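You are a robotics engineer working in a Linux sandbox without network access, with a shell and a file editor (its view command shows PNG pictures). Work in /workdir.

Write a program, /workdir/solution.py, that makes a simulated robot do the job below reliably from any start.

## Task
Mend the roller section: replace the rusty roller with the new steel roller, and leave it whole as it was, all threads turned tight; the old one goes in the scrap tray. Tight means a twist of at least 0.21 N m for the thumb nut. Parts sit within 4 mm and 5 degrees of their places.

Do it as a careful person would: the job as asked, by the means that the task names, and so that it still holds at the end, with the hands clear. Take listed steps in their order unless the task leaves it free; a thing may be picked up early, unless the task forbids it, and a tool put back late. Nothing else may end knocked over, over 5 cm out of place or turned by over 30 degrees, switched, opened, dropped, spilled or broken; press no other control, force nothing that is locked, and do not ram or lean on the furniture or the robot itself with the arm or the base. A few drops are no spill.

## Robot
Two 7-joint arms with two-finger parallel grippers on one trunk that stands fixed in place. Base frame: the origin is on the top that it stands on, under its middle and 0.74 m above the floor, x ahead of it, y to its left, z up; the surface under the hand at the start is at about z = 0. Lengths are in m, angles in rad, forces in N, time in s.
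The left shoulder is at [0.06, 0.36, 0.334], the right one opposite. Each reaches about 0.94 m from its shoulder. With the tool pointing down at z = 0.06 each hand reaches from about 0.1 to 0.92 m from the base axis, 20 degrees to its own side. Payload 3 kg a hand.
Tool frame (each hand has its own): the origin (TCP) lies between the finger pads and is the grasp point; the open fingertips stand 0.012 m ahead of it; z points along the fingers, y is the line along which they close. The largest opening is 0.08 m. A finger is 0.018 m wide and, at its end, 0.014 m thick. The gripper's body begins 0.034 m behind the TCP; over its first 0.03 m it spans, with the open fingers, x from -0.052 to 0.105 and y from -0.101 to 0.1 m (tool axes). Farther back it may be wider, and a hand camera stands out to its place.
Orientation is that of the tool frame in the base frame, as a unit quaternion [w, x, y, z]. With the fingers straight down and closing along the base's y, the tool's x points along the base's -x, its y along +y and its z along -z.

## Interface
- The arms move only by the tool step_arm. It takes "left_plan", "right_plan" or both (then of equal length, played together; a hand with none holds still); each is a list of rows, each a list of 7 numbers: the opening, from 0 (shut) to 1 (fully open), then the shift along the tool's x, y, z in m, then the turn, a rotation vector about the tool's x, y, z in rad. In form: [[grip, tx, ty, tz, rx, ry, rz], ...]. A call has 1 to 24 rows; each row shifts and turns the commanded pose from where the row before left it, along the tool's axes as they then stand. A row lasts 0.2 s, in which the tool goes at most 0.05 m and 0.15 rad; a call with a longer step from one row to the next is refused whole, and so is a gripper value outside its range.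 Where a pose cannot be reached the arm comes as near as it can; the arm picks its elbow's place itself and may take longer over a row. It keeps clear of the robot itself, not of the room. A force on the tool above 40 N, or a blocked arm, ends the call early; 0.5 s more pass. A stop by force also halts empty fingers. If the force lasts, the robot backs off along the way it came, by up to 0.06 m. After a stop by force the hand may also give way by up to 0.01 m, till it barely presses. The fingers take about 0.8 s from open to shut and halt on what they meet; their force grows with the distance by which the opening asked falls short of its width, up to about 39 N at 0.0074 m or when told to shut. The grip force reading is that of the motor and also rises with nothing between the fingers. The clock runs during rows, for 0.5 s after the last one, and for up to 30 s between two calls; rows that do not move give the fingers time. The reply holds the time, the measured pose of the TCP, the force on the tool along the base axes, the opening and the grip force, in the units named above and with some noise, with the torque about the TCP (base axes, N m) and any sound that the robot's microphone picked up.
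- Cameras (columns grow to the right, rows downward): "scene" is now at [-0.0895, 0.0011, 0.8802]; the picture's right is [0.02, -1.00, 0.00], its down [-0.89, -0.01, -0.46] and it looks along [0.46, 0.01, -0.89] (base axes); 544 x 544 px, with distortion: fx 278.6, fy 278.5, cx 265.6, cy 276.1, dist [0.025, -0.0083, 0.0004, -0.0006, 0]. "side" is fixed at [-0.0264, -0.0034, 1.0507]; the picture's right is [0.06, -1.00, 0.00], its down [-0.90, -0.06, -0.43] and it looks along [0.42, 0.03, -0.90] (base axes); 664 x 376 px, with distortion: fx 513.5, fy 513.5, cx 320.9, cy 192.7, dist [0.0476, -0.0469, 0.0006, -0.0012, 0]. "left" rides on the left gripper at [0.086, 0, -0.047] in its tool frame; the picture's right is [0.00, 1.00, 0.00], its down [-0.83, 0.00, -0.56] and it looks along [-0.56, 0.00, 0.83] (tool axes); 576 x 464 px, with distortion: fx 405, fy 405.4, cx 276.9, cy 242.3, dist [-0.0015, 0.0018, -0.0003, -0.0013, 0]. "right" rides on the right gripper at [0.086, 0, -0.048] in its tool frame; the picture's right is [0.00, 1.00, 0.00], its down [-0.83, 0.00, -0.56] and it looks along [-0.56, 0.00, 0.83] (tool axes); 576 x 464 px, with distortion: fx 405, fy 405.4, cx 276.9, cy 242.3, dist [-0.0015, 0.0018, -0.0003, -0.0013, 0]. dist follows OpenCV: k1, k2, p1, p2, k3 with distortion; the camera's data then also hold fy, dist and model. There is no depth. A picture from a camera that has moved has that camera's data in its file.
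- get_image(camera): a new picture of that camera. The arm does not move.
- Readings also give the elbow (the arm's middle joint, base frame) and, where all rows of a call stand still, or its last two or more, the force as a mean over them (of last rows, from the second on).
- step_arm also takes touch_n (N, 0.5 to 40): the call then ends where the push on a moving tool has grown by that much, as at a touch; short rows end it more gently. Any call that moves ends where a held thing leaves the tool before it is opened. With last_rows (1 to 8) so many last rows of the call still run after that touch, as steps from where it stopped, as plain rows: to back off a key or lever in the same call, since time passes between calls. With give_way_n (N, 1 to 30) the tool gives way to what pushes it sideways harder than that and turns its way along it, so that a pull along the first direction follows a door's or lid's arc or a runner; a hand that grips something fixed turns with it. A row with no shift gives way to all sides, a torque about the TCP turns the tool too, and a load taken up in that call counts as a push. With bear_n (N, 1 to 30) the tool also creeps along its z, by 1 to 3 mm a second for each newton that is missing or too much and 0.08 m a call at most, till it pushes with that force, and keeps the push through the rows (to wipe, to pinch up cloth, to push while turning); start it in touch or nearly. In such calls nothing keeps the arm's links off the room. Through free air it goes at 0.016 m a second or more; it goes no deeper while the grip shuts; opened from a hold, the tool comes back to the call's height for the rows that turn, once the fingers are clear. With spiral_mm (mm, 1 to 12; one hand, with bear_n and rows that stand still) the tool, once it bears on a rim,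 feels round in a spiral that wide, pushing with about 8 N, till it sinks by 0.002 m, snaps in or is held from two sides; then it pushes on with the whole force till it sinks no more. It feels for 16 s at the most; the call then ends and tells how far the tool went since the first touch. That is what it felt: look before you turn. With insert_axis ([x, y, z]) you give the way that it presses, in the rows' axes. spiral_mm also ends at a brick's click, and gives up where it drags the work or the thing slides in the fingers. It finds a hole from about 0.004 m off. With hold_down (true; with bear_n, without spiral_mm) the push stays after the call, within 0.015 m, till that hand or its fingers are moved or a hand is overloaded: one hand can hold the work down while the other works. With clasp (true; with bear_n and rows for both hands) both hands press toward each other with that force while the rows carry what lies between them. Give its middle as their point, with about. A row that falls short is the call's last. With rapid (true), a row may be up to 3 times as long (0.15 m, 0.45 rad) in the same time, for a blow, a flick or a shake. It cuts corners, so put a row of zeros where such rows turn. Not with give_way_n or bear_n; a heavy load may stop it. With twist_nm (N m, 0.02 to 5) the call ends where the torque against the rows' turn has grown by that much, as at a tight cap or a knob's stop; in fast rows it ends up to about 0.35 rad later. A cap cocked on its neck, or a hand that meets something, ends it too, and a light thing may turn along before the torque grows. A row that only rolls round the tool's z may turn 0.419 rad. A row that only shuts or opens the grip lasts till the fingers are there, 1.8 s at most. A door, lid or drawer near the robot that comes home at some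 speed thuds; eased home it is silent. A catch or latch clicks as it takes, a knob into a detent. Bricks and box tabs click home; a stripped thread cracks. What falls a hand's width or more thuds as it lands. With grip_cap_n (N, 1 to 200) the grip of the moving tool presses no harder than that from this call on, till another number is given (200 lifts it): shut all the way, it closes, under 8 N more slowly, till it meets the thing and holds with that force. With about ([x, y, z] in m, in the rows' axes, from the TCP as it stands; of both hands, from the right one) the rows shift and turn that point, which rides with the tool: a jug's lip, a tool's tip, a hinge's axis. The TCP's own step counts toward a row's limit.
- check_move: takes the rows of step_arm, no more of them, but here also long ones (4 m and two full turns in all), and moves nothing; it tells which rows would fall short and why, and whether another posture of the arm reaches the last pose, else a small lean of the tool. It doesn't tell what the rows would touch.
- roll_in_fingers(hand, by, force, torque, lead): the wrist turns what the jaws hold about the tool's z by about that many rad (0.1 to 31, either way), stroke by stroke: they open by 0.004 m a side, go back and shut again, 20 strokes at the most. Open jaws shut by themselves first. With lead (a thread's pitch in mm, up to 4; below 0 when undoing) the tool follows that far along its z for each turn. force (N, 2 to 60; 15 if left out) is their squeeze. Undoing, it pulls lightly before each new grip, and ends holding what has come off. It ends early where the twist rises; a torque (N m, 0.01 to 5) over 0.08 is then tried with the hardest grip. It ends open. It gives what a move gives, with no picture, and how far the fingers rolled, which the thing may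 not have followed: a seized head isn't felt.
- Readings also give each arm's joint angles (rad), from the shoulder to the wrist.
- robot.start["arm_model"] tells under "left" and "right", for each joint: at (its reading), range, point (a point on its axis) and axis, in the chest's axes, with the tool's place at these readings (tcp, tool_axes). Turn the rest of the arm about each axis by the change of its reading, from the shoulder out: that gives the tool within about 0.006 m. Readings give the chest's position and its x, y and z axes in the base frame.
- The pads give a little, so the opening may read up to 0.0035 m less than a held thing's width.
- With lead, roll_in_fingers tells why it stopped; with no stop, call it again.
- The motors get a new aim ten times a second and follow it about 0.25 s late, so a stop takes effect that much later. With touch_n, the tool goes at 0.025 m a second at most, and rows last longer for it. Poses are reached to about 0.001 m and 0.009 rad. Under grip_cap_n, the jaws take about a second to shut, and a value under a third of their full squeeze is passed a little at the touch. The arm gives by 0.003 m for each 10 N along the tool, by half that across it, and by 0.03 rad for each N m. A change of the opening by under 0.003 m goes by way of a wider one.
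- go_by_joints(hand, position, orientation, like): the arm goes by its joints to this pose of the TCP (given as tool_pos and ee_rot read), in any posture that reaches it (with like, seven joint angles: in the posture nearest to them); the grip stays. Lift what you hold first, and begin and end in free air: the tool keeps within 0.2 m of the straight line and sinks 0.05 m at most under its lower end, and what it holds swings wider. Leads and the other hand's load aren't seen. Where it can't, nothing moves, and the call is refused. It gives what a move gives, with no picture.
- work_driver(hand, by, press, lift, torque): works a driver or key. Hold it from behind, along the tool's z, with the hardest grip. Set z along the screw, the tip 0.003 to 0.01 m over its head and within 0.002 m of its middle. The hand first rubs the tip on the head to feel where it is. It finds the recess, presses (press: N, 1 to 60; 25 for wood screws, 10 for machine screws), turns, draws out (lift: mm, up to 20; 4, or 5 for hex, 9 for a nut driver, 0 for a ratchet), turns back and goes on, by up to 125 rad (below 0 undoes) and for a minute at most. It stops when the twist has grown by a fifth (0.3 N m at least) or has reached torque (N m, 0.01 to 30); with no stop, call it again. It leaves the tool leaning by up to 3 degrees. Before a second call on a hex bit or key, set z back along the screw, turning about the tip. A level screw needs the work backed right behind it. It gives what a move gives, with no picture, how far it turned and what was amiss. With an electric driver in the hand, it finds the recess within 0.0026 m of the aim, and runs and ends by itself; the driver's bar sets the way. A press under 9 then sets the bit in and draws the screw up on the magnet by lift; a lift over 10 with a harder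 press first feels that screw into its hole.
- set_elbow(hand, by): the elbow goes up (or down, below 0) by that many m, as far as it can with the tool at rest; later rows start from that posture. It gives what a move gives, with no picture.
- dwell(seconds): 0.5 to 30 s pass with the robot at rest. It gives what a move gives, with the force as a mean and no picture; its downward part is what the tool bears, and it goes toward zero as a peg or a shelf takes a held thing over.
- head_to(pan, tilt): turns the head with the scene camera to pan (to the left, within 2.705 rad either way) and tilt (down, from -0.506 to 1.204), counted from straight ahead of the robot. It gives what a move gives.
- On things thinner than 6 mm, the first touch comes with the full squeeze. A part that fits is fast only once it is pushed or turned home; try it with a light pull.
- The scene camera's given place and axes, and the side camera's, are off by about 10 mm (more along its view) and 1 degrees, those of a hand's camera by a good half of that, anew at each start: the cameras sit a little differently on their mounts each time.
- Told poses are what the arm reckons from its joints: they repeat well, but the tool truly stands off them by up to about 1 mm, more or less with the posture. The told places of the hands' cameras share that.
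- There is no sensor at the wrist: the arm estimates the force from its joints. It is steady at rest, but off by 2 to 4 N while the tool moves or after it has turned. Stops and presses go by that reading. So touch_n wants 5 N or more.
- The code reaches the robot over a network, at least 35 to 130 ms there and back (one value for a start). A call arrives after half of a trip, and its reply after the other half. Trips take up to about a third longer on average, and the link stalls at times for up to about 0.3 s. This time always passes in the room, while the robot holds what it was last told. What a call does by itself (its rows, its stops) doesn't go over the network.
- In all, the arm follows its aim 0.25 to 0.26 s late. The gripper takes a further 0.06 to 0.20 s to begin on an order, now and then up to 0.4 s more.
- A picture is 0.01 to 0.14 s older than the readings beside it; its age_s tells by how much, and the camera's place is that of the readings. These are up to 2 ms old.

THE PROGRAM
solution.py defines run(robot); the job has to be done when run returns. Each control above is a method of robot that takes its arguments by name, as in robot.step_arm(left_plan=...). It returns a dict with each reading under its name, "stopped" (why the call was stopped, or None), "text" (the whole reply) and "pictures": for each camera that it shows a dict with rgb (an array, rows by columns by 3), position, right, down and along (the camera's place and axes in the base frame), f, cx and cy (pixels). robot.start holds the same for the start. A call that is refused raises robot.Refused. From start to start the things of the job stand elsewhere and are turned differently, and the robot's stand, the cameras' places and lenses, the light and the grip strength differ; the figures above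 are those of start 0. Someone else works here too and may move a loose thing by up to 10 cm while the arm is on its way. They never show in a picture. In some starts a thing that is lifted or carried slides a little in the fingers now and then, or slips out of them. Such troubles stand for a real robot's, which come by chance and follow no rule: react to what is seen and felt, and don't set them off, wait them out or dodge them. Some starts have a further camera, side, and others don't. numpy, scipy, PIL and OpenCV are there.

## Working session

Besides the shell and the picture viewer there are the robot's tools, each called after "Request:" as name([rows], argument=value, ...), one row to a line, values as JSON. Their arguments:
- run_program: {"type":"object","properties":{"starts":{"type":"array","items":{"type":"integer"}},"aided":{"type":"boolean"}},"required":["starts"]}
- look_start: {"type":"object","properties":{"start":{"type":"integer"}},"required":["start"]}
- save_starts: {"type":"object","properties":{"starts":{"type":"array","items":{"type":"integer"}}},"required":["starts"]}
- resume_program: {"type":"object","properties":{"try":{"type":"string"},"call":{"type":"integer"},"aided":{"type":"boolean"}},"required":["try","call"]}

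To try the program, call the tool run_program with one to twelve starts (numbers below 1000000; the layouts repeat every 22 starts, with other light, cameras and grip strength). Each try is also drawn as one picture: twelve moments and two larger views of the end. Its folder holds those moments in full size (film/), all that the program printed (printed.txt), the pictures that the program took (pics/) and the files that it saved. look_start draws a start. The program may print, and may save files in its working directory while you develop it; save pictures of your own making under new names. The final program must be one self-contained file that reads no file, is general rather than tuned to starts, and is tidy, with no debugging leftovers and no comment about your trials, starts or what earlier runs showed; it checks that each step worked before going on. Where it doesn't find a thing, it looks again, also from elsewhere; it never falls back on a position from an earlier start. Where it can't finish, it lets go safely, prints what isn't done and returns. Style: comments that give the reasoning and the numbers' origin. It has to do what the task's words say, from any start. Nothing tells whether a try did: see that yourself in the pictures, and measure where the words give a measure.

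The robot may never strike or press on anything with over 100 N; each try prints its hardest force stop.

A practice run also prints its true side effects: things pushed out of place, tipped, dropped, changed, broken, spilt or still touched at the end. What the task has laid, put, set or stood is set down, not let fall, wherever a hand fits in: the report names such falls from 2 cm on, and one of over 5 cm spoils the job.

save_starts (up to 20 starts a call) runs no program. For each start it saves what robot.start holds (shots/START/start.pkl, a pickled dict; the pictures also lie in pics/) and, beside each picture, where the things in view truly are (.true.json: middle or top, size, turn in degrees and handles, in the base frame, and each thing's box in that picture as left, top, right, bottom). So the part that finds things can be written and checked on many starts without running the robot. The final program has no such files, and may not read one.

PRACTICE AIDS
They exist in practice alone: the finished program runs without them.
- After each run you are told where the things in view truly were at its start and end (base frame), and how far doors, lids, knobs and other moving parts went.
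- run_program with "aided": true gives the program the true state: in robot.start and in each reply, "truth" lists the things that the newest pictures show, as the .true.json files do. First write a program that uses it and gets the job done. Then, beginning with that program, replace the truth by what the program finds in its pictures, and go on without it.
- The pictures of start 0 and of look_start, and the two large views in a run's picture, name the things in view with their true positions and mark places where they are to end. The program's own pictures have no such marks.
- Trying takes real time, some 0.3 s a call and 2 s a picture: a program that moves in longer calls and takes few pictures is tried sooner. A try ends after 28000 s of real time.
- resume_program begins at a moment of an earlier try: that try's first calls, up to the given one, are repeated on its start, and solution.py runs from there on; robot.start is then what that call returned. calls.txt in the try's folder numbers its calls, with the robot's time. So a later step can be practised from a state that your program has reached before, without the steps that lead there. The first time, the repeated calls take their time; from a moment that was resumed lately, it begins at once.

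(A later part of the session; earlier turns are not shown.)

```bash
cd /workdir/src; cat a_geom.py b_model.py
```

```text
import contextlib
import copy
import itertools

import cv2
import numpy as np
from scipy.spatial import ConvexHull, cKDTree
from scipy.spatial.transform import Rotation

UP = np.array([0.0, 0.0, 1.0])
FLAT = np.array([1.0, 1.0, 0.0])


def turn(vector):
    return Rotation.from_rotvec(vector).as_matrix()


def about_z(angle):
    return turn(UP * angle)


def wrap(angle, period=2 * np.pi):
    return (angle + period / 2) % period - period / 2


def heading(yaw):
    return np.array([np.cos(yaw), np.sin(yaw), 0.0])


def rotation(pose):
    """A pose is [x, y, z, roll, pitch, yaw]; a long thing lies along its own x."""
    return Rotation.from_euler('xyz', pose[3:]).as_matrix()


def pose_of(place, axes):
    return np.r_[place, Rotation.from_matrix(axes).as_euler('xyz')]


def point(pose, local):
    return pose[:3] + np.asarray(local, float) @ rotation(pose).T


def compose(outer, inner):
    return pose_of(point(outer, inner[:3]), rotation(outer) @ rotation(inner))


def inverse(pose):
    return pose_of(-pose[:3] @ rotation(pose), rotation(pose).T)


def level(place, yaw):
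    return np.r_[place, 0.0, 0.0, yaw]


def moved(pose, shift):
    return np.r_[pose[:3] + shift, pose[3:]]


def at_height(pose, z):
    return moved(pose, (z - pose[2]) * UP)


def apart(a, b):
    return np.hypot(a[0] - b[0], a[1] - b[1])


# The parts' sizes in m, from fitting these outlines to close pictures of them.
KEEPER = np.array([0.300, 0.0219, 0.014])
PIN_U, PIN_HOLE, STUD_HOLE = 0.136, 0.00345, 0.0047
NUT_RADIUS, NUT_HEIGHT, WHEEL, BORE = 0.0147, 0.015, 0.010, 0.00435
ROLLER_RADIUS, BODY, CAP_RADIUS, CAP_END, STUB_RADIUS, STUB_END = 0.020, 0.099, 0.019, 0.101, 0.005, 0.118
TRAY = np.array([0.290, 0.120, 0.040])
RAIL_V, RAIL_TOP, AXLE_Z, KEEPER_Z, NUT_Z, STUD_TOP = 0.114, 0.050, 0.045, 0.057, 0.072, 0.078
SLOTS = (-0.1125, -0.0375, 0.0375, 0.1125)
STUDS = np.array([[0, -RAIL_V, 0], [0, RAIL_V, 0]])
BENCH = np.array([0.35, 0.0, 0.0])  # the middle of the bench that both arms reach


class Part:
    """A convex piece of a thing. Its outline is looked for in one colour channel.

    sign is +1 where the inside is higher in that channel, -1 where lower, 0 if either.
    A part with no channel only hides others; one that is not solid hides nothing.
    """

    def __init__(self, corners, channel=None, sign=0, solid=True):
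        self.corners, self.channel, self.sign = corners, channel, sign
        self.planes = np.unique(ConvexHull(corners).equations.round(7), axis=0) if solid else None


def box(middle, size):
    # Corners every 15 mm or so, for a long box may reach behind a hand camera.
    along = np.linspace(-0.5, 0.5, 2 + int(size[0] / 0.015))
    return np.array(list(itertools.product(along, (-0.5, 0.5), (-0.5, 0.5)))) * size + middle


def rings(middle, axis, profile):
    """Corners of a round piece; profile lists (place along the axis, radius)."""
    angle = np.linspace(0, 2 * np.pi, 40, endpoint=False)
    ring = np.c_[np.zeros(40), np.cos(angle), np.sin(angle)]
    return np.roll(np.vstack([ring * r + [s, 0, 0] for s, r in profile]), axis, axis=1) + middle


def disc(middle, axis, at, radius, channel, sign):
    return Part(rings(middle, axis, [(at, radius)]), channel, sign, solid=False)


def keeper_parts(middle=np.zeros(3)):
    holes = ((-PIN_U, PIN_HOLE), (0, STUD_HOLE), (PIN_U, PIN_HOLE))
    return [Part(box(middle, KEEPER), 'yellow', 1)] + [
        disc(middle + [u, 0, 0], 2, face * KEEPER[2] / 2, radius, 'yellow', -1)
        for u, radius in holes for face in (-1, 1)]


def nut_parts(middle=np.zeros(3)):
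    """The knurled wheel and its bore. The collar under the wheel does not show from above."""
    r, top = NUT_RADIUS, NUT_HEIGHT / 2
    low = top - WHEEL
    wheel = Part(rings(middle, 2, [(low, r - 0.0005), (low + 0.0007, r), (top - 0.0009, r), (top, r - 0.0005)]), 'yellow')
    # The bore begins 0.8 mm down, under a countersink, and must not be hidden by the wheel.
    wheel.planes = Part(rings(middle, 2, [(low, r), (top - 0.0008, r)])).planes
    return [wheel, disc(middle, 2, top - 0.0008, BORE, 'light', -1)]


def roller_parts(middle=np.zeros(3), axis=0, rusty=False):
    body = [(s, ROLLER_RADIUS) for s in np.linspace(-BODY, BODY, 9)]
    parts = [Part(rings(middle, axis, body), 'red' if rusty else 'light', int(rusty))]
    cap = np.array([(CAP_END - 0.001, CAP_RADIUS), (CAP_END, CAP_RADIUS)])
    stub = np.array([(CAP_END, STUB_RADIUS), (STUB_END - 0.001, STUB_RADIUS), (STUB_END, STUB_RADIUS - 0.001)])
    for end in (-1, 1):
        parts += [Part(rings(middle, axis, cap * [end, 1]), 'light', -1, solid=False),
                  Part(rings(middle, axis, stub * [end, 1]), 'light')]
    return parts


def tray_parts():
    corner = rings(np.zeros(3), 2, [(-TRAY[2] / 2, 0.014), (TRAY[2] / 2, 0.014)])
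    return [Part(corner + np.sign(corner) * (TRAY / 2 - 0.014) * FLAT, 'red', 1)]


def stud_parts(middle):
    shaft = [(RAIL_TOP, 0.004), (STUD_TOP - 0.001, 0.004), (STUD_TOP, 0.003)]
    return [Part(rings(middle, 2, shaft), 'light')]


def bare_frame_parts(slots):
    """The frame with its keepers off, and with rollers in these slots."""
    parts = [part for u in slots for part in roller_parts(np.array([u, 0, AXLE_Z]), 1)]
    for stud in STUDS:
        pin = [(RAIL_TOP, 0.003), (0.061, 0.003), (0.064, 0.0015)]
        parts += stud_parts(stud) + [Part(rings(stud + [u, 0, 0], 2, pin), 'light', 1) for u in (-PIN_U, PIN_U)]
        parts.append(Part(box(stud + 0.02 * UP, [KEEPER[0], KEEPER[1], 0.04])))
    return parts


def whole_frame_parts():
    """The frame as it is found. Its yellow and brass parts have the sharpest outlines."""
    parts = [Part(rings([u, 0, AXLE_Z], 1, [(-0.1025, 0.0205), (0.1025, 0.0205)])) for u in SLOTS]
    for stud in STUDS:
        parts += keeper_parts(stud + KEEPER_Z * UP) + nut_parts(stud + NUT_Z * UP)
        parts.append(disc(stud, 2, STUD_TOP, 0.003, 'light', 1))
    return parts
```

```bash
cd /workdir/src; cat c_vision.py
```

```text
class View:
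    """One picture and the camera that took it."""

    def __init__(self, picture, mount, hidden_by=()):
        u, _, v = np.linalg.svd(np.array([picture['right'], picture['down'], picture['along']]).T)
        self.told_axes, self.told_eye = u @ v, np.array(picture['position'], float)
        self.told = pose_of(self.told_eye, self.told_axes)
        self.focal = np.array([picture['f'], picture.get('fy', picture['f'])])
        self.centre = np.array([picture['cx'], picture['cy']])
        self.dist = picture.get('dist', np.zeros(5))
        self.size = np.array(picture['rgb'].shape[1::-1])
        self.hidden_by = list(hidden_by)
        self.set_mount(mount)
        rgb = self.rgb = picture['rgb'].astype(np.float32)
        red, green, blue = cv2.split(cv2.GaussianBlur(rgb, (0, 0), 0.8))
        self.channels = {'light': (red + green + blue) / 3,
                         'yellow': (red + green) / 2 - blue,
                         'red': red - green}

    def set_mount(self, mount):
        """mount: the camera's true shift and turn from its told place, in its own axes."""
        self.eye = self.told_eye + self.told_axes @ mount[:3]
        self.axes = self.told_axes @ turn(mount[3:])

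    def within(self, pose):
        """The same view, reckoned in the axes of that pose."""
        view, back = copy.copy(self), inverse(pose)
        view.eye, view.axes = point(back, self.eye), rotation(back) @ self.axes
        view.hidden_by = [(parts, compose(back, theirs)) for parts, theirs in self.hidden_by]
        return view

    def project(self, points):
        """Pixels of the points, and which of them lie in front of the lens."""
        local = (points - self.eye) @ self.axes
        x, y = (local[:, :2] / np.maximum(local[:, 2:], 1e-4)).T
        r2 = np.minimum(x * x + y * y, 3.0)
        k1, k2, p1, p2, k3 = self.dist
        radial = 1 + r2 * (k1 + r2 * (k2 + r2 * k3))
        bent = np.c_[x * radial + 2 * p1 * x * y + p2 * (r2 + 2 * x * x),
                     y * radial + 2 * p2 * x * y + p1 * (r2 + 2 * y * y)]
        return bent * self.focal + self.centre, (x * x + y * y < 25) & (local[:, 2] > 0.005)

    def inside(self, pixels, border=3):
        return ((pixels > border) & (pixels < self.size - 1 - border)).all(axis=1)

    def sample(self, image, pixels):
        pixels = pixels.astype(np.float32)
        return cv2.remap(image, pixels[..., 0], pixels[..., 1], cv2.INTER_LINEAR, borderMode=cv2.BORDER_REPLICATE)

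    def from_above(self, middle, half, cell):
        """The level square about middle as a camera at the same place, looking straight down, would see it."""
        count = int(round(half / cell))
        steps = np.arange(-count, count + 1) * cell
        x, y = np.meshgrid(steps, -steps)
        places = np.c_[x.ravel(), y.ravel(), 0 * x.ravel()] + middle
        pixels, ahead = self.project(places)
        shown = ahead & self.inside(pixels)
        for parts, pose in self.hidden_by:
            shown[shown] = ~hidden(self.eye, places[shown], parts, pose)
        blur = 0.3 * cell * self.focal[0] / np.linalg.norm(middle - self.eye)
        picture = dict(rgb=self.sample(cv2.GaussianBlur(self.rgb, (0, 0), blur), pixels.reshape(*x.shape, 2)),
                       position=self.eye, right=[1, 0, 0], down=[0, -1, 0], along=[0, 0, -1],
                       f=(self.eye[2] - middle[2]) / cell,
                       cx=count + (self.eye[0] - middle[0]) / cell, cy=count - (self.eye[1] - middle[1]) / cell)
        above = View(picture, np.zeros(6))
        above.places, above.shown = places.reshape(*x.shape, 3), shown.reshape(x.shape)
        return above


def hidden(eye, points, parts, pose):
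    """Which points have a solid part between them and the eye."""
    axes = rotation(pose)
    eye, rays = (eye - pose[:3]) @ axes, (points - eye) @ axes
    found = np.zeros(len(points), bool)
    for part in parts:
        if part.planes is not None:
            # Shrunk by 0.4 mm, so that a part does not hide its own outline.
            gap = part.planes[:, :3] @ eye + part.planes[:, 3] + 0.0004
            slope = rays @ part.planes[:, :3].T
            cut = -gap / np.where(slope == 0, 1e-12, slope)
            enter = np.where(slope < 0, cut, 0).max(axis=1)
            found |= enter < np.minimum(np.where(slope >= 0, cut, 1).min(axis=1), 1)
    return found


def outline(view, parts, pose, spacing=5.0, whole=False):
    """Points on the parts' visible outlines: place, pixel, outward normal in the picture, part."""
    axes, rows = rotation(pose), []
    for index, part in enumerate(parts):
        if part.channel is None:
            continue
        corners = part.corners @ axes.T + pose[:3]
        pixels, ahead = view.project(corners)
        if ahead.sum() < 3:
            continue
        corners, pixels = corners[ahead], pixels[ahead]
        hull = cv2.convexHull(pixels.astype(np.float32), clockwise=False, returnPoints=False)[:, 0]
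        after = np.roll(hull, -1)
        side = pixels[after] - pixels[hull]
        length = np.hypot(*side.T) + 1e-9
        ends = np.cumsum(length)
        count = max(int(ends[-1] / spacing), 8)
        at = (np.arange(count) + 0.5) * ends[-1] / count
        k = np.searchsorted(ends, at)
        share = ((at - ends[k]) / length[k] + 1)[:, None]
        # Evenly spaced in the picture means evenly spaced in inverse depth.
        near, far = (1 / ((corners[i[k]] - view.eye) @ view.axes[:, 2:]) for i in (hull, after))
        share = share * far / (share * far + (1 - share) * near)
        places = corners[hull[k]] + share * (corners[after[k]] - corners[hull[k]])
        rows.append(np.c_[places, side[k, 1] / length[k], -side[k, 0] / length[k], np.full(count, index)])
    rows = np.vstack(rows) if rows else np.zeros((0, 6))
    pixels = view.project(rows[:, :3])[0]
    if not whole:
        keep = view.inside(pixels)
        rows, pixels = rows[keep], pixels[keep]
    keep = ~hidden(view.eye, rows[:, :3], parts, pose)
    for others, their_pose in () if whole else view.hidden_by:
        keep &= ~hidden(view.eye, rows[:, :3], others, their_pose)
    return rows[keep, :3], pixels[keep], rows[keep, 3:5], rows[keep, 5].astype(int)


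def edge_offsets(view, parts, pixels, normals, which, reach):
    """How far out along each normal the nearest sharp step lies, in pixels (nan: none)."""
    steps = np.arange(-reach - 4, reach + 4.01, 0.5)
    offsets = np.full(len(pixels), np.nan)
    tangents = normals[:, ::-1] * [1, -1]
    for index in np.unique(which):
        part, rows = parts[index], which == index
        line = pixels[rows, None] + steps[:, None] * normals[rows, None]
        profile = sum(view.sample(view.channels[part.channel], line + k * tangents[rows, None]) for k in (-1.5, 0, 1.5)) / 3
        fall = (profile[:, :-4] - profile[:, 4:]) / 2
        # Shading and highlights on steel change smoothly: take off the slope 2.5 px to either side.
        sharp = fall[:, 5:-5] - (fall[:, :-10] + fall[:, 10:]) / 2
        fall, at = fall[:, 5:-5], steps[7:-7]
        sign = part.sign or np.sign(fall)
        strength = np.minimum(sign * fall, 2 * sign * sharp)
        score = np.sqrt(np.maximum(strength, 0)) * np.exp(-0.5 * (at / reach) ** 2)
        peak = (strength[:, 1:-1] >= strength[:, :-2]) & (strength[:, 1:-1] > strength[:, 2:])
        best = np.argmax(score[:, 1:-1] * peak, axis=1) + 1
        n = np.arange(len(best))
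        a, b, c = (strength[n, best + k] for k in (-1, 0, 1))
        fine = 0.25 * (a - c) / np.minimum(a - 2 * b + c, -1e-6)
        offsets[rows] = np.where(peak[n, best - 1] & (b > 1.5), at[best] + fine, np.nan)
    return offsets


def fit(views, parts, pose, slack, mount=None, mount_slack=None, reaches=(12, 8, 5, 3, 2, 2), trace=None):
    """Move the pose (and the camera's mount, if given) till the outlines lie on the pictures' edges.

    slack: how far each number may be expected to stray from its first value.
    Returns the pose, the mount and the share of outline points that lie within 1.5 px of an edge.
    """
    first = np.r_[pose, np.zeros(6) if mount is None else mount]
    stiffness = 1 / np.r_[slack, np.zeros(6) if mount is None else mount_slack].clip(1e-7) ** 2
    state, share = first.copy(), 0.0
    for reach in reaches:
        pose, slopes, misses = state[:6], [], []
        hinges = np.c_[rotation(pose)[:, 0], heading(pose[5] + np.pi / 2), UP]
        for view in views:
            if mount is not None:
                view.set_mount(state[6:])
            places, pixels, normals, which = outline(view, parts, pose)
            misses.append(edge_offsets(view, parts, pixels, normals, which, reach))
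            local = (places - view.eye) @ view.axes
            pull = normals * view.focal / local[:, 2:]
            pull = np.c_[pull, -(pull * local[:, :2]).sum(axis=1) / local[:, 2]]
            world = pull @ view.axes.T
            slopes.append(np.c_[world, np.cross(places - pose[:3], world) @ hinges, -pull, -np.cross(local, pull)])
            if trace is not None and reach == reaches[-1]:
                trace.append((view, places, pixels, normals, which, misses[-1]))
        slope, miss = np.vstack(slopes), np.concatenate(misses)
        total, found = len(miss), np.isfinite(miss)
        if found.sum() < 8:
            return first[:6], first[6:], 0.0
        slope, miss, step = slope[found], miss[found], np.zeros(12)
        for width in reach * np.array([1, 0.6, 0.4, 0.3, 0.3]):
            # Neighbouring points err together, so each counts as if good to 2 px only.
            weight = 0.25 / (1 + ((miss - slope @ step) / width) ** 2) ** 2
            step = np.linalg.solve((slope.T * weight) @ slope + np.diag(stiffness),
                                   slope.T @ (weight * miss) + stiffness * (first - state))
        state += step
        share = (abs(miss - slope @ step) < 1.5).sum() / total
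    return state[:6], state[6:], share


def search(view, parts, middle, half, yaws, cell, count=12):
    """The level poses about middle at which the outline best matches the picture's edges: (score, pose)."""
    reach = int(max(np.hypot(*part.corners[:, :2].T).max() for part in parts) * 1.3 / cell) + 4
    rise = np.median([part.corners[:, 2].mean() for part in parts if part.channel]) * UP
    above = view.from_above(middle + rise, half + reach * cell, cell)
    shown = cv2.erode(above.shown.astype(np.uint8), np.ones((5, 5)))
    edges = {}
    for name, image in above.channels.items():
        slope = (cv2.Sobel(image, cv2.CV_32F, 1, 0) + 1j * cv2.Sobel(image, cv2.CV_32F, 0, 1)) / 8
        # Steps of over some 4 grey levels a cell count alike; the bench's streaks are weaker.
        edges[name] = -slope / (abs(slope) + 4) * shown
    centre = above.project((middle + rise)[None])[0][0]
    best, best_yaw = np.full(shown.shape, -1.0), np.zeros(shown.shape)
    for yaw in yaws:
        _, pixels, normals, which = outline(above, parts, level(middle, yaw), 1.0, whole=True)
        columns, rows = np.clip(np.round(pixels - centre).astype(int) + reach, 0, 2 * reach).T
        kernels = {}
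        for index in np.unique(which):
            part, chosen = parts[index], which == index
            normal = normals[chosen] @ [1, 1j]
            kernel = kernels.setdefault((part.channel, part.sign == 0), np.zeros((2 * reach + 1,) * 2, complex))
            # Doubling the angles makes a step count alike in either sense.
            np.add.at(kernel, (rows[chosen], columns[chosen]), part.sign * normal if part.sign else normal ** 2)
        score = 0
        for (channel, either), kernel in kernels.items():
            edge = edges[channel] ** 2 / (abs(edges[channel]) + 1e-6) if either else edges[channel]
            for half_of in (np.real, np.imag):
                score += cv2.filter2D(half_of(edge).astype(np.float32), -1, half_of(kernel).astype(np.float32) / len(which))
        best_yaw[score > best] = yaw
        best = np.maximum(best, score)
    best, best_yaw, places = (a[reach:-reach, reach:-reach] for a in (best.astype(np.float32), best_yaw, above.places))
    peaks = np.argwhere(best == cv2.dilate(best, np.ones((7, 7))))
    peaks = peaks[np.argsort(-best[tuple(peaks.T)])[:count]]
    return [(best[r, c], level(places[r, c] - rise, best_yaw[r, c])) for r, c in peaks]


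def colour(view, places):
    """Median hue (degrees), saturation and brightness of the picture at these places."""
    pixels, ahead = view.project(places)
    pixels = pixels[ahead & view.inside(pixels)]
    if not len(pixels):
        return np.full(3, np.nan)
    rgb = np.median(view.sample(view.rgb, pixels[None]), axis=1, keepdims=True)
    hue, saturation, brightness = cv2.cvtColor(rgb.astype(np.float32), cv2.COLOR_RGB2HSV)[0, 0]
    return np.array([wrap(hue, 360), saturation, brightness])


def not_bench(view):
    """The places where the head camera sees anything but bare bench."""
    above = view.from_above(BENCH, 0.8, 0.005)
    light = above.channels['light'] + 10
    shade = np.log(cv2.GaussianBlur(light, (0, 0), 0.7))
    slope = np.hypot(cv2.Sobel(shade, cv2.CV_32F, 1, 0), cv2.Sobel(shade, cv2.CV_32F, 0, 1)) / 8
    tint = np.dstack([above.channels[name] / light for name in ('yellow', 'red')])
    # Most of what lies near the middle is bench. The limits are about twice its streaks and shading.
    near = np.linalg.norm(above.places - BENCH, axis=2) < 0.45
    odd = ((slope > 0.035) | (np.linalg.norm(tint - np.median(tint[near], axis=0), axis=2) > 0.1)
           | (abs(shade - np.median(shade[near])) > 0.35) | ~above.shown)
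    _, patch, stats, _ = cv2.connectedComponentsWithStats(odd.astype(np.uint8))
    return above.places[odd & (stats[patch, cv2.CC_STAT_AREA] > 12)]
```

```bash
cd /workdir/src; cat d_arm.py e_things.py
```

```text
class Trouble(Exception):
    """A step did not work. Looking again and repeating it may cure that."""


class OutOfReach(Trouble):
    """The arm cannot get there, and has not moved."""


# A hand's pose has its z up and its x the way the camera looks: the tool frame turned over.
OVER = np.diag([-1.0, 1.0, -1.0])
FULL_OPENING = 0.08
# Joint readings, alike for both arms. Folded, the hand swings round high over the bench.
# Stowed, the arm leans away backwards, out of the head camera's view and the other arm's way.
FOLDED = np.array([-1.2, -0.35, 0.0, 2.15, 0.0, 1.34, -0.785])
STOWED = np.array([-2.75, 0.35, 0.0, 1.55, 0.0, 1.24, -0.785])
TALL = 0.28  # the leaflet, the tallest thing on the bench, stands 0.27 m high
HIGH = 0.40


class Arm:
    def __init__(self, robot, side):
        self.robot, self.side = robot, side
        self.sign = 1 if side == 'left' else -1
        self.model = robot.start['arm_model'][side]
        self.chest = np.array(robot.start['chest position'])
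        self.shoulder = self.chest + self.model['point'][1]
        self.read(robot.start)
        self.opening = min(self.gap, FULL_OPENING)
        self.mount = np.zeros(6)
        self.in_camera = compose(inverse(View(robot.start['pictures'][side], self.mount).told), self.pose)

    def read(self, reply):
        w, x, y, z = reply[self.side + '_ee_rot']
        self.pose = pose_of(reply[self.side + '_tool_pos'], Rotation.from_quat([x, y, z, w]).as_matrix() @ OVER)
        self.gap = reply[self.side + '_finger_gap']
        self.joints = np.array(reply[self.side + '_joint angles'])
        # The last joint tells which whole turn the yaw is in.
        rough = self.bearing(self.pose) + self.sign * self.joints[6]
        self.pose[5] = rough + wrap(self.pose[5] - rough)

    def bearing(self, place):
        return np.arctan2(place[1] - self.shoulder[1], place[0] - self.shoulder[0])

    def easy_yaw(self, place):
        """The yaw at which the wrist is in the middle of its range of 2.86 rad either way."""
        return self.bearing(place) + self.sign * np.mean(self.model['range'][6])

    def wound(self, pose):
        easy = self.easy_yaw(pose)
        return np.r_[pose[:5], easy + wrap(pose[5] - easy)]

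    def facing(self, pose):
        """Of a long thing's two yaws, the one that has the camera on the shoulder's side."""
        bearing = self.bearing(pose)
        return bearing + wrap(pose[5] - bearing, np.pi)

    def rows(self, way, step, rate):
        rows, last = [], self.pose
        for start, goal in zip([self.pose] + way, way):
            change = goal - start
            count = int(max(np.linalg.norm(change[:3]) / step, np.linalg.norm(change[3:]) / rate)) + 1
            for k in range(1, count + 1):
                pose = start + change * k / count
                tool = rotation(last) @ OVER
                twist = Rotation.from_matrix(tool.T @ rotation(pose) @ OVER).as_rotvec()
                rows.append([self.opening / FULL_OPENING, *((pose[:3] - last[:3]) @ tool), *twist])
                last = pose
        return rows

    def play(self, rows, **stops):
        """Returns why the arm stopped early, or None."""
        for k in range(0, len(rows), 24):
            reply = self.robot.step_arm(**{self.side + '_plan': np.array(rows[k:k + 24], float).tolist()}, **stops)
            self.read(reply)
            if reply['stopped']:
                return reply['stopped']

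    def reaches(self, way):
        rows = self.rows([self.wound(pose) for pose in way], 1.0, 2.0)
        try:
            reply = self.robot.check_move(**{self.side + '_plan': np.array(rows, float).tolist()})
        except self.robot.Refused:
            return False
        return 'fall short' not in reply['text']

    def go(self, *way, step=0.04, rate=0.14):
        way = [self.wound(pose) for pose in way]
        stopped = self.play(self.rows(way, step, rate))
        if stopped:
            raise Trouble(f'the {self.side} arm {stopped}')
        if np.linalg.norm(self.pose[:3] - way[-1][:3]) > 0.01:
            raise Trouble(f'the {self.side} arm fell short')

    def settle(self, pose):
        """Friction in the joints leaves the hand up to 1 mm and 0.009 rad off: take that out."""
        self.go(pose, step=0.02)
        for _ in range(5):
            miss = self.wound(pose) - self.pose
            if abs(miss[:3]).max() < 0.0003 and abs(miss[5]) < 0.0025:
                break
            self.go(pose)

    def feel(self, pose, force, step=0.004):
        """Moves slowly toward the pose. True if the hand met something on the way."""
        stopped = self.play(self.rows([self.wound(pose)], step, 0.1), touch_n=force)
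        if stopped and 'left the tool' in stopped:
            raise Trouble('the part slipped out of the fingers')
        return bool(stopped)

    def jaws(self, opening):
        self.opening = opening
        self.play([[opening / FULL_OPENING, 0, 0, 0, 0, 0, 0]] * 2)

    def spin(self, opening, yaw, rise=0.0, rate=0.41, **stops):
        """Sets the jaws, then turns the hand about its own axis. True if it was stopped."""
        self.opening, by = opening, yaw - self.pose[5]
        count, grip = int(abs(by) / rate) + 1, opening / FULL_OPENING
        return bool(self.play([[grip, 0, 0, 0, 0, 0, 0]] + [[grip, 0, 0, -rise / count, 0, 0, -by / count]] * count, **stops))

    def swing(self, joints):
        """Goes to these joint readings, in steps short enough for go_by_joints to accept."""
        start = self.joints
        count = int(abs(joints[0] - start[0]) / 1.6) + 1
        for k in range(1, count + 1):
            posture = start + (joints - start) * k / count
            axes, shift = np.eye(3), np.zeros(3)
            for pivot, axis, angle in zip(self.model['point'], self.model['axis'], posture - self.model['at']):
                joint = turn(np.array(axis) / np.linalg.norm(axis) * angle)
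                shift, axes = shift + axes @ (pivot - joint @ pivot), axes @ joint
            x, y, z, w = Rotation.from_matrix(axes @ np.transpose(self.model['tool_axes'])).as_quat()
            place = axes @ self.model['tcp'] + shift + self.chest
            self.read(self.robot.go_by_joints(hand=self.side, position=place.tolist(),
                                              orientation=[w, x, y, z], like=posture.tolist()))

    def stow(self):
        bearing = self.bearing(self.pose)
        drawn_in = level(self.shoulder * FLAT + 0.45 * heading(bearing) + HIGH * UP, bearing)
        self.play(self.rows([at_height(self.pose, max(self.pose[2], TALL + 0.02)), drawn_in], 0.045, 0.14))
        self.swing(FOLDED)
        self.swing(STOWED)

    def unstow(self, toward):
        self.swing(FOLDED)
        self.swing(np.r_[-self.sign * self.bearing(toward), FOLDED[1:]])

    def look(self):
        """A picture from this hand. Its camera's axes also tell the hand's pose, to one more digit."""
        view = View(self.robot.get_image(camera=self.side)['pictures'][self.side], self.mount)
        view.hand = compose(view.told, self.in_camera)
        fingers = [Part(box([0, side * (self.gap / 2 + 0.016), 0.011], [0.026, 0.03, 0.05])) for side in (-1, 1)]
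        view.hidden_by.append((fingers, view.hand))
        return view


class Thing:
    """Something on the bench, and where it was last seen."""

    def __init__(self, name, parts, size, seat=None, holds=(), above=0.0):
        self.name, self.parts, self.size = name, parts, np.array(size)
        self.seat = seat  # its pose in the frame's axes, once the section is whole
        self.holds, self.above = holds, above  # the hand's places along it, best first, and over its middle
        self.pose = None
        self.round = size[0] == size[1]

    def gap_to(self, places):
        """How far these places lie outside its plan."""
        local = abs((places - self.pose[:3]) @ about_z(self.pose[5]))
        return np.linalg.norm(np.maximum(local - self.size / 2, 0) * FLAT, axis=-1)

    def slack(self, shift, tilt, yaw):
        """For fit: a nut's yaw and a roller's roll do not show."""
        return np.r_[np.ones(3) * shift, 0 if self.size[1] == self.size[2] else tilt, tilt, 0 if self.round else yaw]


def make_nut(stud):
    # 5 mm past the middle the camera sees the bore. The fingertips, 12 mm under the hand's point,
    # cover the wheel and stay 4 mm over the keeper and the rollers.
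    return Thing('thumb nut', nut_parts(), [2 * NUT_RADIUS, 2 * NUT_RADIUS, NUT_HEIGHT],
                 level(stud + NUT_Z * UP, 0), [0.005], 0.009)


def make_keeper(stud):
    # 7 mm past the middle the camera sees the stud's hole, and the fingers still fit between two rollers.
    return Thing('keeper', keeper_parts(), KEEPER, level(stud + KEEPER_Z * UP, 0), [0.007], 0.008)


def make_roller(rusty):
    # Short of the middle, the camera sees the near end. Held over 0.06 m short, a roller droops.
    return Thing('rusty roller' if rusty else 'new roller', roller_parts(rusty=rusty),
                 [2 * STUB_END, 2 * ROLLER_RADIUS, 2 * ROLLER_RADIUS], None, [-0.035, -0.05, -0.02], 0.005)
```

```bash
cd /workdir/src; sed -n 1,270p f_job.py
```

```text
CARRY = 0.115  # the hand's height with a load: a roller then passes 12 mm over the studs
NEAREST, FARTHEST = 0.33, 0.78  # between these distances from its shoulder a hand turns freely
MARGIN = 0.04
# Points round the underside of the gripper's body and of its camera, in the hand's axes.
HAND = np.array([[x, y, 0.031] for x, y in ((-0.1, -0.02), (-0.1, 0.02), (-0.03, -0.1), (-0.03, 0.1), (-0.05, 0),
                                            (0.03, -0.1), (0.03, 0.1), (0.04, -0.04), (0.04, 0.04))])
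DETOURS = [np.zeros(3)] + [r * heading(a) for r in (0.06, 0.12, 0.2) for a in np.arange(8) * np.pi / 4]
WIDE = (30, 20, 12, 8, 5, 3, 2.5, 2)
GOOD = 0.55
LEAD = 0.00125 / (2 * np.pi)  # the thread's rise for each radian
STROKE = 2.4
TRIES = 5


class Job:
    def __init__(self, robot):
        self.robot = robot
        self.arms = [Arm(robot, side) for side in ('left', 'right')]
        self.arm = self.held = self.in_hand = None
        self.frame = Thing('frame', whole_frame_parts(), [0.3, 0.25, 2 * STUD_TOP])
        self.tray = Thing('scrap tray', tray_parts(), TRAY)
        self.old, self.new = make_roller(True), make_roller(False)
        self.nuts, self.keepers = [make_nut(stud) for stud in STUDS], [make_keeper(stud) for stud in STUDS]
        self.things = [self.frame, self.tray, self.old, self.new, *self.nuts, *self.keepers]
        self.clutter = []  # (places of unknown things, their assumed height)
        self.head_mount = np.zeros(6)

    # ---- Getting about

    def known(self, *but):
        return [thing for thing in self.things if thing.pose is not None and thing not in (self.held, *but)]

    def room(self, places, *but):
        """How far, sideways, each place is from anything that reaches up to it."""
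        gaps = [(tree.query(places[..., :2])[0], top) for tree, top in self.clutter]
        gaps += [(thing.gap_to(places), thing.pose[2] + thing.size[2] / 2) for thing in self.known(*but)]
        return np.min([np.where(places[..., 2] < top, gap, 1) for gap, top in gaps], axis=0)

    def risk(self, poses):
        """For each pose of the hand: how far it or its load comes within the margin, or out of easy reach."""
        body = HAND
        if self.held:
            body = np.vstack([HAND, point(self.in_hand, np.linspace(-0.5, 0.5, 7)[:, None] * self.held.size * [1, 0, 0])])
        room = self.room(np.array([point(pose, body) for pose in poses])).min(axis=1)
        span = np.array([apart(pose, self.arm.shoulder) for pose in poses])
        return np.maximum(MARGIN - room, 0) + 0.2 * abs(span - np.clip(span, NEAREST, FARTHEST))

    def ways(self, goal):
        """Up, across and down again, the shortest safe way first. A load stays low, in case it slips."""
        here, ways = self.arm.pose, []
        low = np.clip(max(here[2], goal[2]), CARRY, TALL + 0.04)
        for z in (low,) if self.held else (low, TALL + 0.04):
            start, end = at_height(here, z), at_height(goal, z)
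            for shift in DETOURS:
                via = moved((start + end) / 2, shift)
                risk = self.risk(np.vstack([np.linspace(start, via, 7), np.linspace(via, end, 7)])).mean()
                ways.append((40 * risk + apart(start, via) + apart(via, end) + 2 * z, [start, via, end, goal]))
        return [way for _, way in sorted(ways, key=lambda way: way[0])]

    def travel(self, plans):
        """Takes the hand to the first pose of one of the plans, and returns that plan's index.

        A plan lists poses that the arm must be able to pass. Earlier plans are preferred, unless they are riskier.
        """
        plans = [[self.arm.wound(pose) for pose in plan] for plan in plans]
        for k in np.argsort([0.001 * k + self.risk(plan).max() for k, plan in enumerate(plans)]):
            for way in self.ways(plans[k][0])[:7:3]:
                if self.arm.reaches(way + plans[k][1:]):
                    self.arm.go(*way)
                    return k
        raise OutOfReach(f'the {self.arm.side} arm does not reach there')

    def arms_for(self, *places):
        """Both arms, first the one that reaches these places more easily."""
        def strain(arm):
            spans = np.array([apart(place, arm.shoulder) for place in places])
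            return abs(spans - np.clip(spans, NEAREST, FARTHEST)).max() + 0.01 * (arm is not self.arm)
        return sorted(self.arms, key=strain)

    def use(self, arm, toward=BENCH):
        """One arm works at a time, and the other stands back. An arm with a load stays."""
        if arm is not self.arm and not self.held:
            if self.arm:
                self.arm.stow()
            self.arm = arm
            if arm:
                arm.unstow(toward)

    # ---- Finding things

    def look(self, at):
        view = self.arm.look()
        if self.held:
            view.hidden_by.append((self.held.parts, compose(view.hand, self.in_hand)))
        whole = self.frame.parts is not self.bare
        view.hidden_by += [(thing.parts, thing.pose) for thing in self.known(at, self.tray) if not whole]
        return view

    def overview(self):
        self.use(None)
        self.robot.head_to(pan=0, tilt=1.1)
        return View(self.robot.get_image(camera='scene')['pictures']['scene'], self.head_mount)

    def look_down(self, thing, pose, height):
        """A picture from that high over the pose, with the thing in its middle."""
        # The camera sits 0.086 m behind and 0.047 m over the hand's point, and looks ahead by 6 in 10.
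        height = max(height, CARRY - pose[2])
        ahead = 0.6 * (height + 0.047) - 0.086
        first = self.arm.bearing(pose) if thing.round else self.arm.facing(pose)
        yaws = first + np.array([0, 1, -1, 2, -2, 3, -3, 4]) * np.pi / 4
        self.travel([[level(pose[:3] - ahead * heading(yaw) + height * UP, yaw)] for yaw in yaws])
        return self.look(thing)

    def mistaken(self, thing, pose):
        """True if that is where another thing of the same shape lies."""
        others = [other.pose for other in self.known(thing) if (other.size == thing.size).all()]
        if thing in (self.old, self.new):
            others += [point(self.frame.pose, [u, 0, 0]) for u in self.idle]
        return any(apart(pose, other) < 0.02 for other in others)

    def matches(self, view, thing, middle, half, cell, count):
        """Poses about middle where the picture looks like the thing: (score, pose), best first."""
        yaws = [0] if thing.round else np.arange(0, np.pi, 4 * cell / thing.size[0])
        found = search(view, thing.parts, middle, half, yaws, cell, 10 * count)
        return [(score, pose) for score, pose in found if not self.mistaken(thing, pose)][:count]

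    def measure(self, view, thing, guess):
        """The thing's pose near the guess and how well it fits."""
        tilt = 0.002 if thing in (self.frame, self.tray) else 0.03
        pose, _, share = fit([view], thing.parts, guess, thing.slack([0.01, 0.01, tilt / 3], tilt, 0.03), reaches=WIDE)
        return (0.0 if self.mistaken(thing, pose) else share), pose

    def on_bench(self, thing, place):
        return place[:3] * FLAT + (thing is not self.frame) * thing.size[2] / 2 * UP

    def head_matches(self, view, thing):
        found = self.matches(view, thing, self.on_bench(thing, BENCH), 0.6, 0.003 if thing.size[1] < 0.1 else 0.004, 40)
        if thing is self.new:
            # Steel shows little from afar, so it must also be grey and have bare bench round it.
            odd = cKDTree(not_bench(view)[:, :2])
            ring = rings(np.zeros(3), 2, [(0, 1)]) * [0.17, 0.08, 0]
            spine = np.linspace(-0.08, 0.08, 9)[:, None] * [1, 0, 0]
            found = [(score * (odd.query(point(pose, ring)[:, :2])[0] > 0.006).mean(), pose) for score, pose in found
                     if colour(view, point(pose, spine))[1] < 0.3 and self.frame.gap_to(pose[:3]) > 0.02]
        return [pose for _, pose in sorted(found, key=lambda match: -match[0])]

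    def leads(self, thing):
        """Poses worth a close look. The search widens from where the thing was to the whole bench."""
        def from_high(pose):
            self.use(self.arms_for(pose)[0], pose)
            with contextlib.suppress(OutOfReach):
                view = self.look_down(thing, pose, TALL + 0.04 - pose[2])
                found = self.matches(view, thing, self.on_bench(thing, pose), 0.2, 0.003, 3)
                yield from (pose for score, pose in found if score > 0.25)

        if thing.pose is not None:
            yield thing.pose
            yield from from_high(thing.pose)
        yield from self.head_matches(self.overview(), thing)[:3]
        for y, x in itertools.product((0.5, 0.25, 0, -0.25, -0.5), (0.22, 0.48)):
            yield from from_high(level([x, y, 0], 0))

    def find(self, thing, arm=None):
        for lead in self.leads(thing):
            self.use(arm or self.arms_for(lead)[0], lead)
            for _ in range(2):
                try:
                    view = self.look_down(thing, lead, 0.06 + 0.4 * thing.size[0])
                except OutOfReach:
                    break
                share, pose = self.measure(view, thing, lead)
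                if share < 0.75:
                    guesses = [pose for _, pose in self.matches(view, thing, lead[:3], 0.12, 0.002, 3)]
                    share, pose = max([(share, pose)] + [self.measure(view, thing, guess) for guess in guesses],
                                      key=lambda match: match[0])
                if share > GOOD and apart(pose, lead) < 0.04:
                    thing.pose = pose
                    return
                if share < 0.4:
                    break
                lead = pose
        raise Trouble(f'the {thing.name} was not found')

    def calibrate(self, arm):
        """Finds where the hand's camera truly sits, from pictures of the whole frame taken from all sides."""
        self.use(arm, self.frame.pose)
        frame = self.frame.pose
        frame[5] = wrap(frame[5], np.pi)
        views, far_side = [], -arm.sign * RAIL_V
        for u, v, z, yaw in ((-0.02, 0, 0.32, 0), (0, 0.8, 0.19, -1.57), (0, 0.8, 0.17, -3.14), (0, 0.5, 0.2, 0.7),
                             (0, 1, 0.13, 0), (0, 1, CARRY, 0)):
            self.travel([[compose(frame, level([u, v * far_side, z], arm.sign * yaw + other))] for other in (0, 0.5, -0.5)])
            views.append(arm.look())
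            if len(views) == 1:
                frame = self.matches(views[0], self.frame, frame[:3], 0.14, 0.003, 1)[0][1]
                frame[5] = wrap(frame[5], np.pi)
            # The slack is what the robot's data give for its cameras, and for a level bench at z = 0.
            frame, mount, share = fit(views, self.frame.parts, frame * [1, 1, 0, 0, 0, 1], [0.01, 0.01, 0.001, 0.002, 0.002, 0.03],
                                      np.zeros(6), [0.006] * 3 + [0.012] * 3, WIDE)
            self.frame.pose = frame
        if share < 0.7:
            raise Trouble('the pictures of the frame do not agree')
        arm.mount = mount
        for view in views:
            view.set_mount(mount)
        return views

    def survey(self):
        """Finds the things, the free bench, the cameras' true places and the rusty roller's slot."""
        self.frame.pose = None
        view = self.overview()
        for thing in (self.frame, self.tray, self.new):
            thing.pose = next(iter(self.head_matches(view, thing)), None)
        if self.frame.pose is None:
            raise Trouble('the frame was not found')
        # What lies within 5 cm of a known thing is its blur, its shadow or its cradle, and low.
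        places = not_bench(view)
        low = np.min([thing.gap_to(places) for thing in self.known()], axis=0) < 0.05
        self.clutter = [(cKDTree(places[low, :2]), 0.02), (cKDTree(places[~low, :2]), TALL)]
        for arm in reversed(self.arms_for(self.frame.pose)):
            views = self.calibrate(arm)
        # Rust has a saturation of about 0.5, steel under 0.25.
        spines = [point(self.frame.pose, [[u, v, AXLE_Z + 0.01] for v in np.linspace(-0.08, 0.08, 17)]) for u in SLOTS]
        tints = np.nanmedian([[colour(view, spine)[1] for spine in spines] for view in views], axis=0)
        if not tints.max() > np.median(tints) + 0.15:
            raise Trouble('no roller looks rusty')
        slot = SLOTS[np.argmax(tints)]
        self.idle = [u for u in SLOTS if u != slot]
        self.old.seat = self.new.seat = level([slot, 0, AXLE_Z], np.pi / 2)
        for thing in (self.old, *self.keepers, *self.nuts):
            thing.pose = compose(self.frame.pose, thing.seat)
        self.frame.parts = self.bare = bare_frame_parts(self.idle)

    # ---- Taking and setting down

    def on_stud(self, thing):
        return thing in self.nuts and thing.pose[2] > NUT_Z - 0.003 and any(
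            apart(thing.pose, point(self.frame.pose, stud)) < 0.004 for stud in STUDS)

    def gripping(self, thing):
        # The pads give, so the gap reads up to 3.5 mm under the width.
        return -0.004 < self.arm.gap - thing.size[1] < 0.002

    def grasp(self, thing, holds):
        """Closes the hand on the thing, at the first of the places along it that the arm can reach."""
        arm = self.arm
        if thing.round:
            yaws = arm.bearing(thing.pose) + np.array([0, 1, -1, 2, -2, 3, -3, 4]) * np.pi / 4
        else:
            yaws = arm.facing(thing.pose) + np.array([0, np.pi])
        choices = list(itertools.product(holds, yaws))

        def grip(hold, yaw):
            along = hold * heading(yaw - thing.pose[5])
            return level(point(thing.pose, along) + thing.above * UP, yaw)

        arm.opening = thing.size[1] + 0.014
        hold, yaw = choices[self.travel([[moved(grip(*choice), 0.035 * UP), grip(*choice)] for choice in choices])]
        # A last look: the thing may have been moved while the arm was on its way.
        share, pose = self.measure(self.look(thing), thing, thing.pose)
        if share < 0.45 or apart(pose, thing.pose) > 0.01:
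            raise Trouble(f'the {thing.name} is no longer where it was')
        thing.pose = pose
        goal = grip(hold, yaw if thing.round else yaw + wrap(pose[5] - yaw, np.pi))
        arm.settle(moved(goal, 0.025 * UP))
        if arm.feel(goal, 9):
            raise Trouble(f'the hand met something on its way to the {thing.name}')
        arm.settle(goal)
        arm.jaws(0)
```

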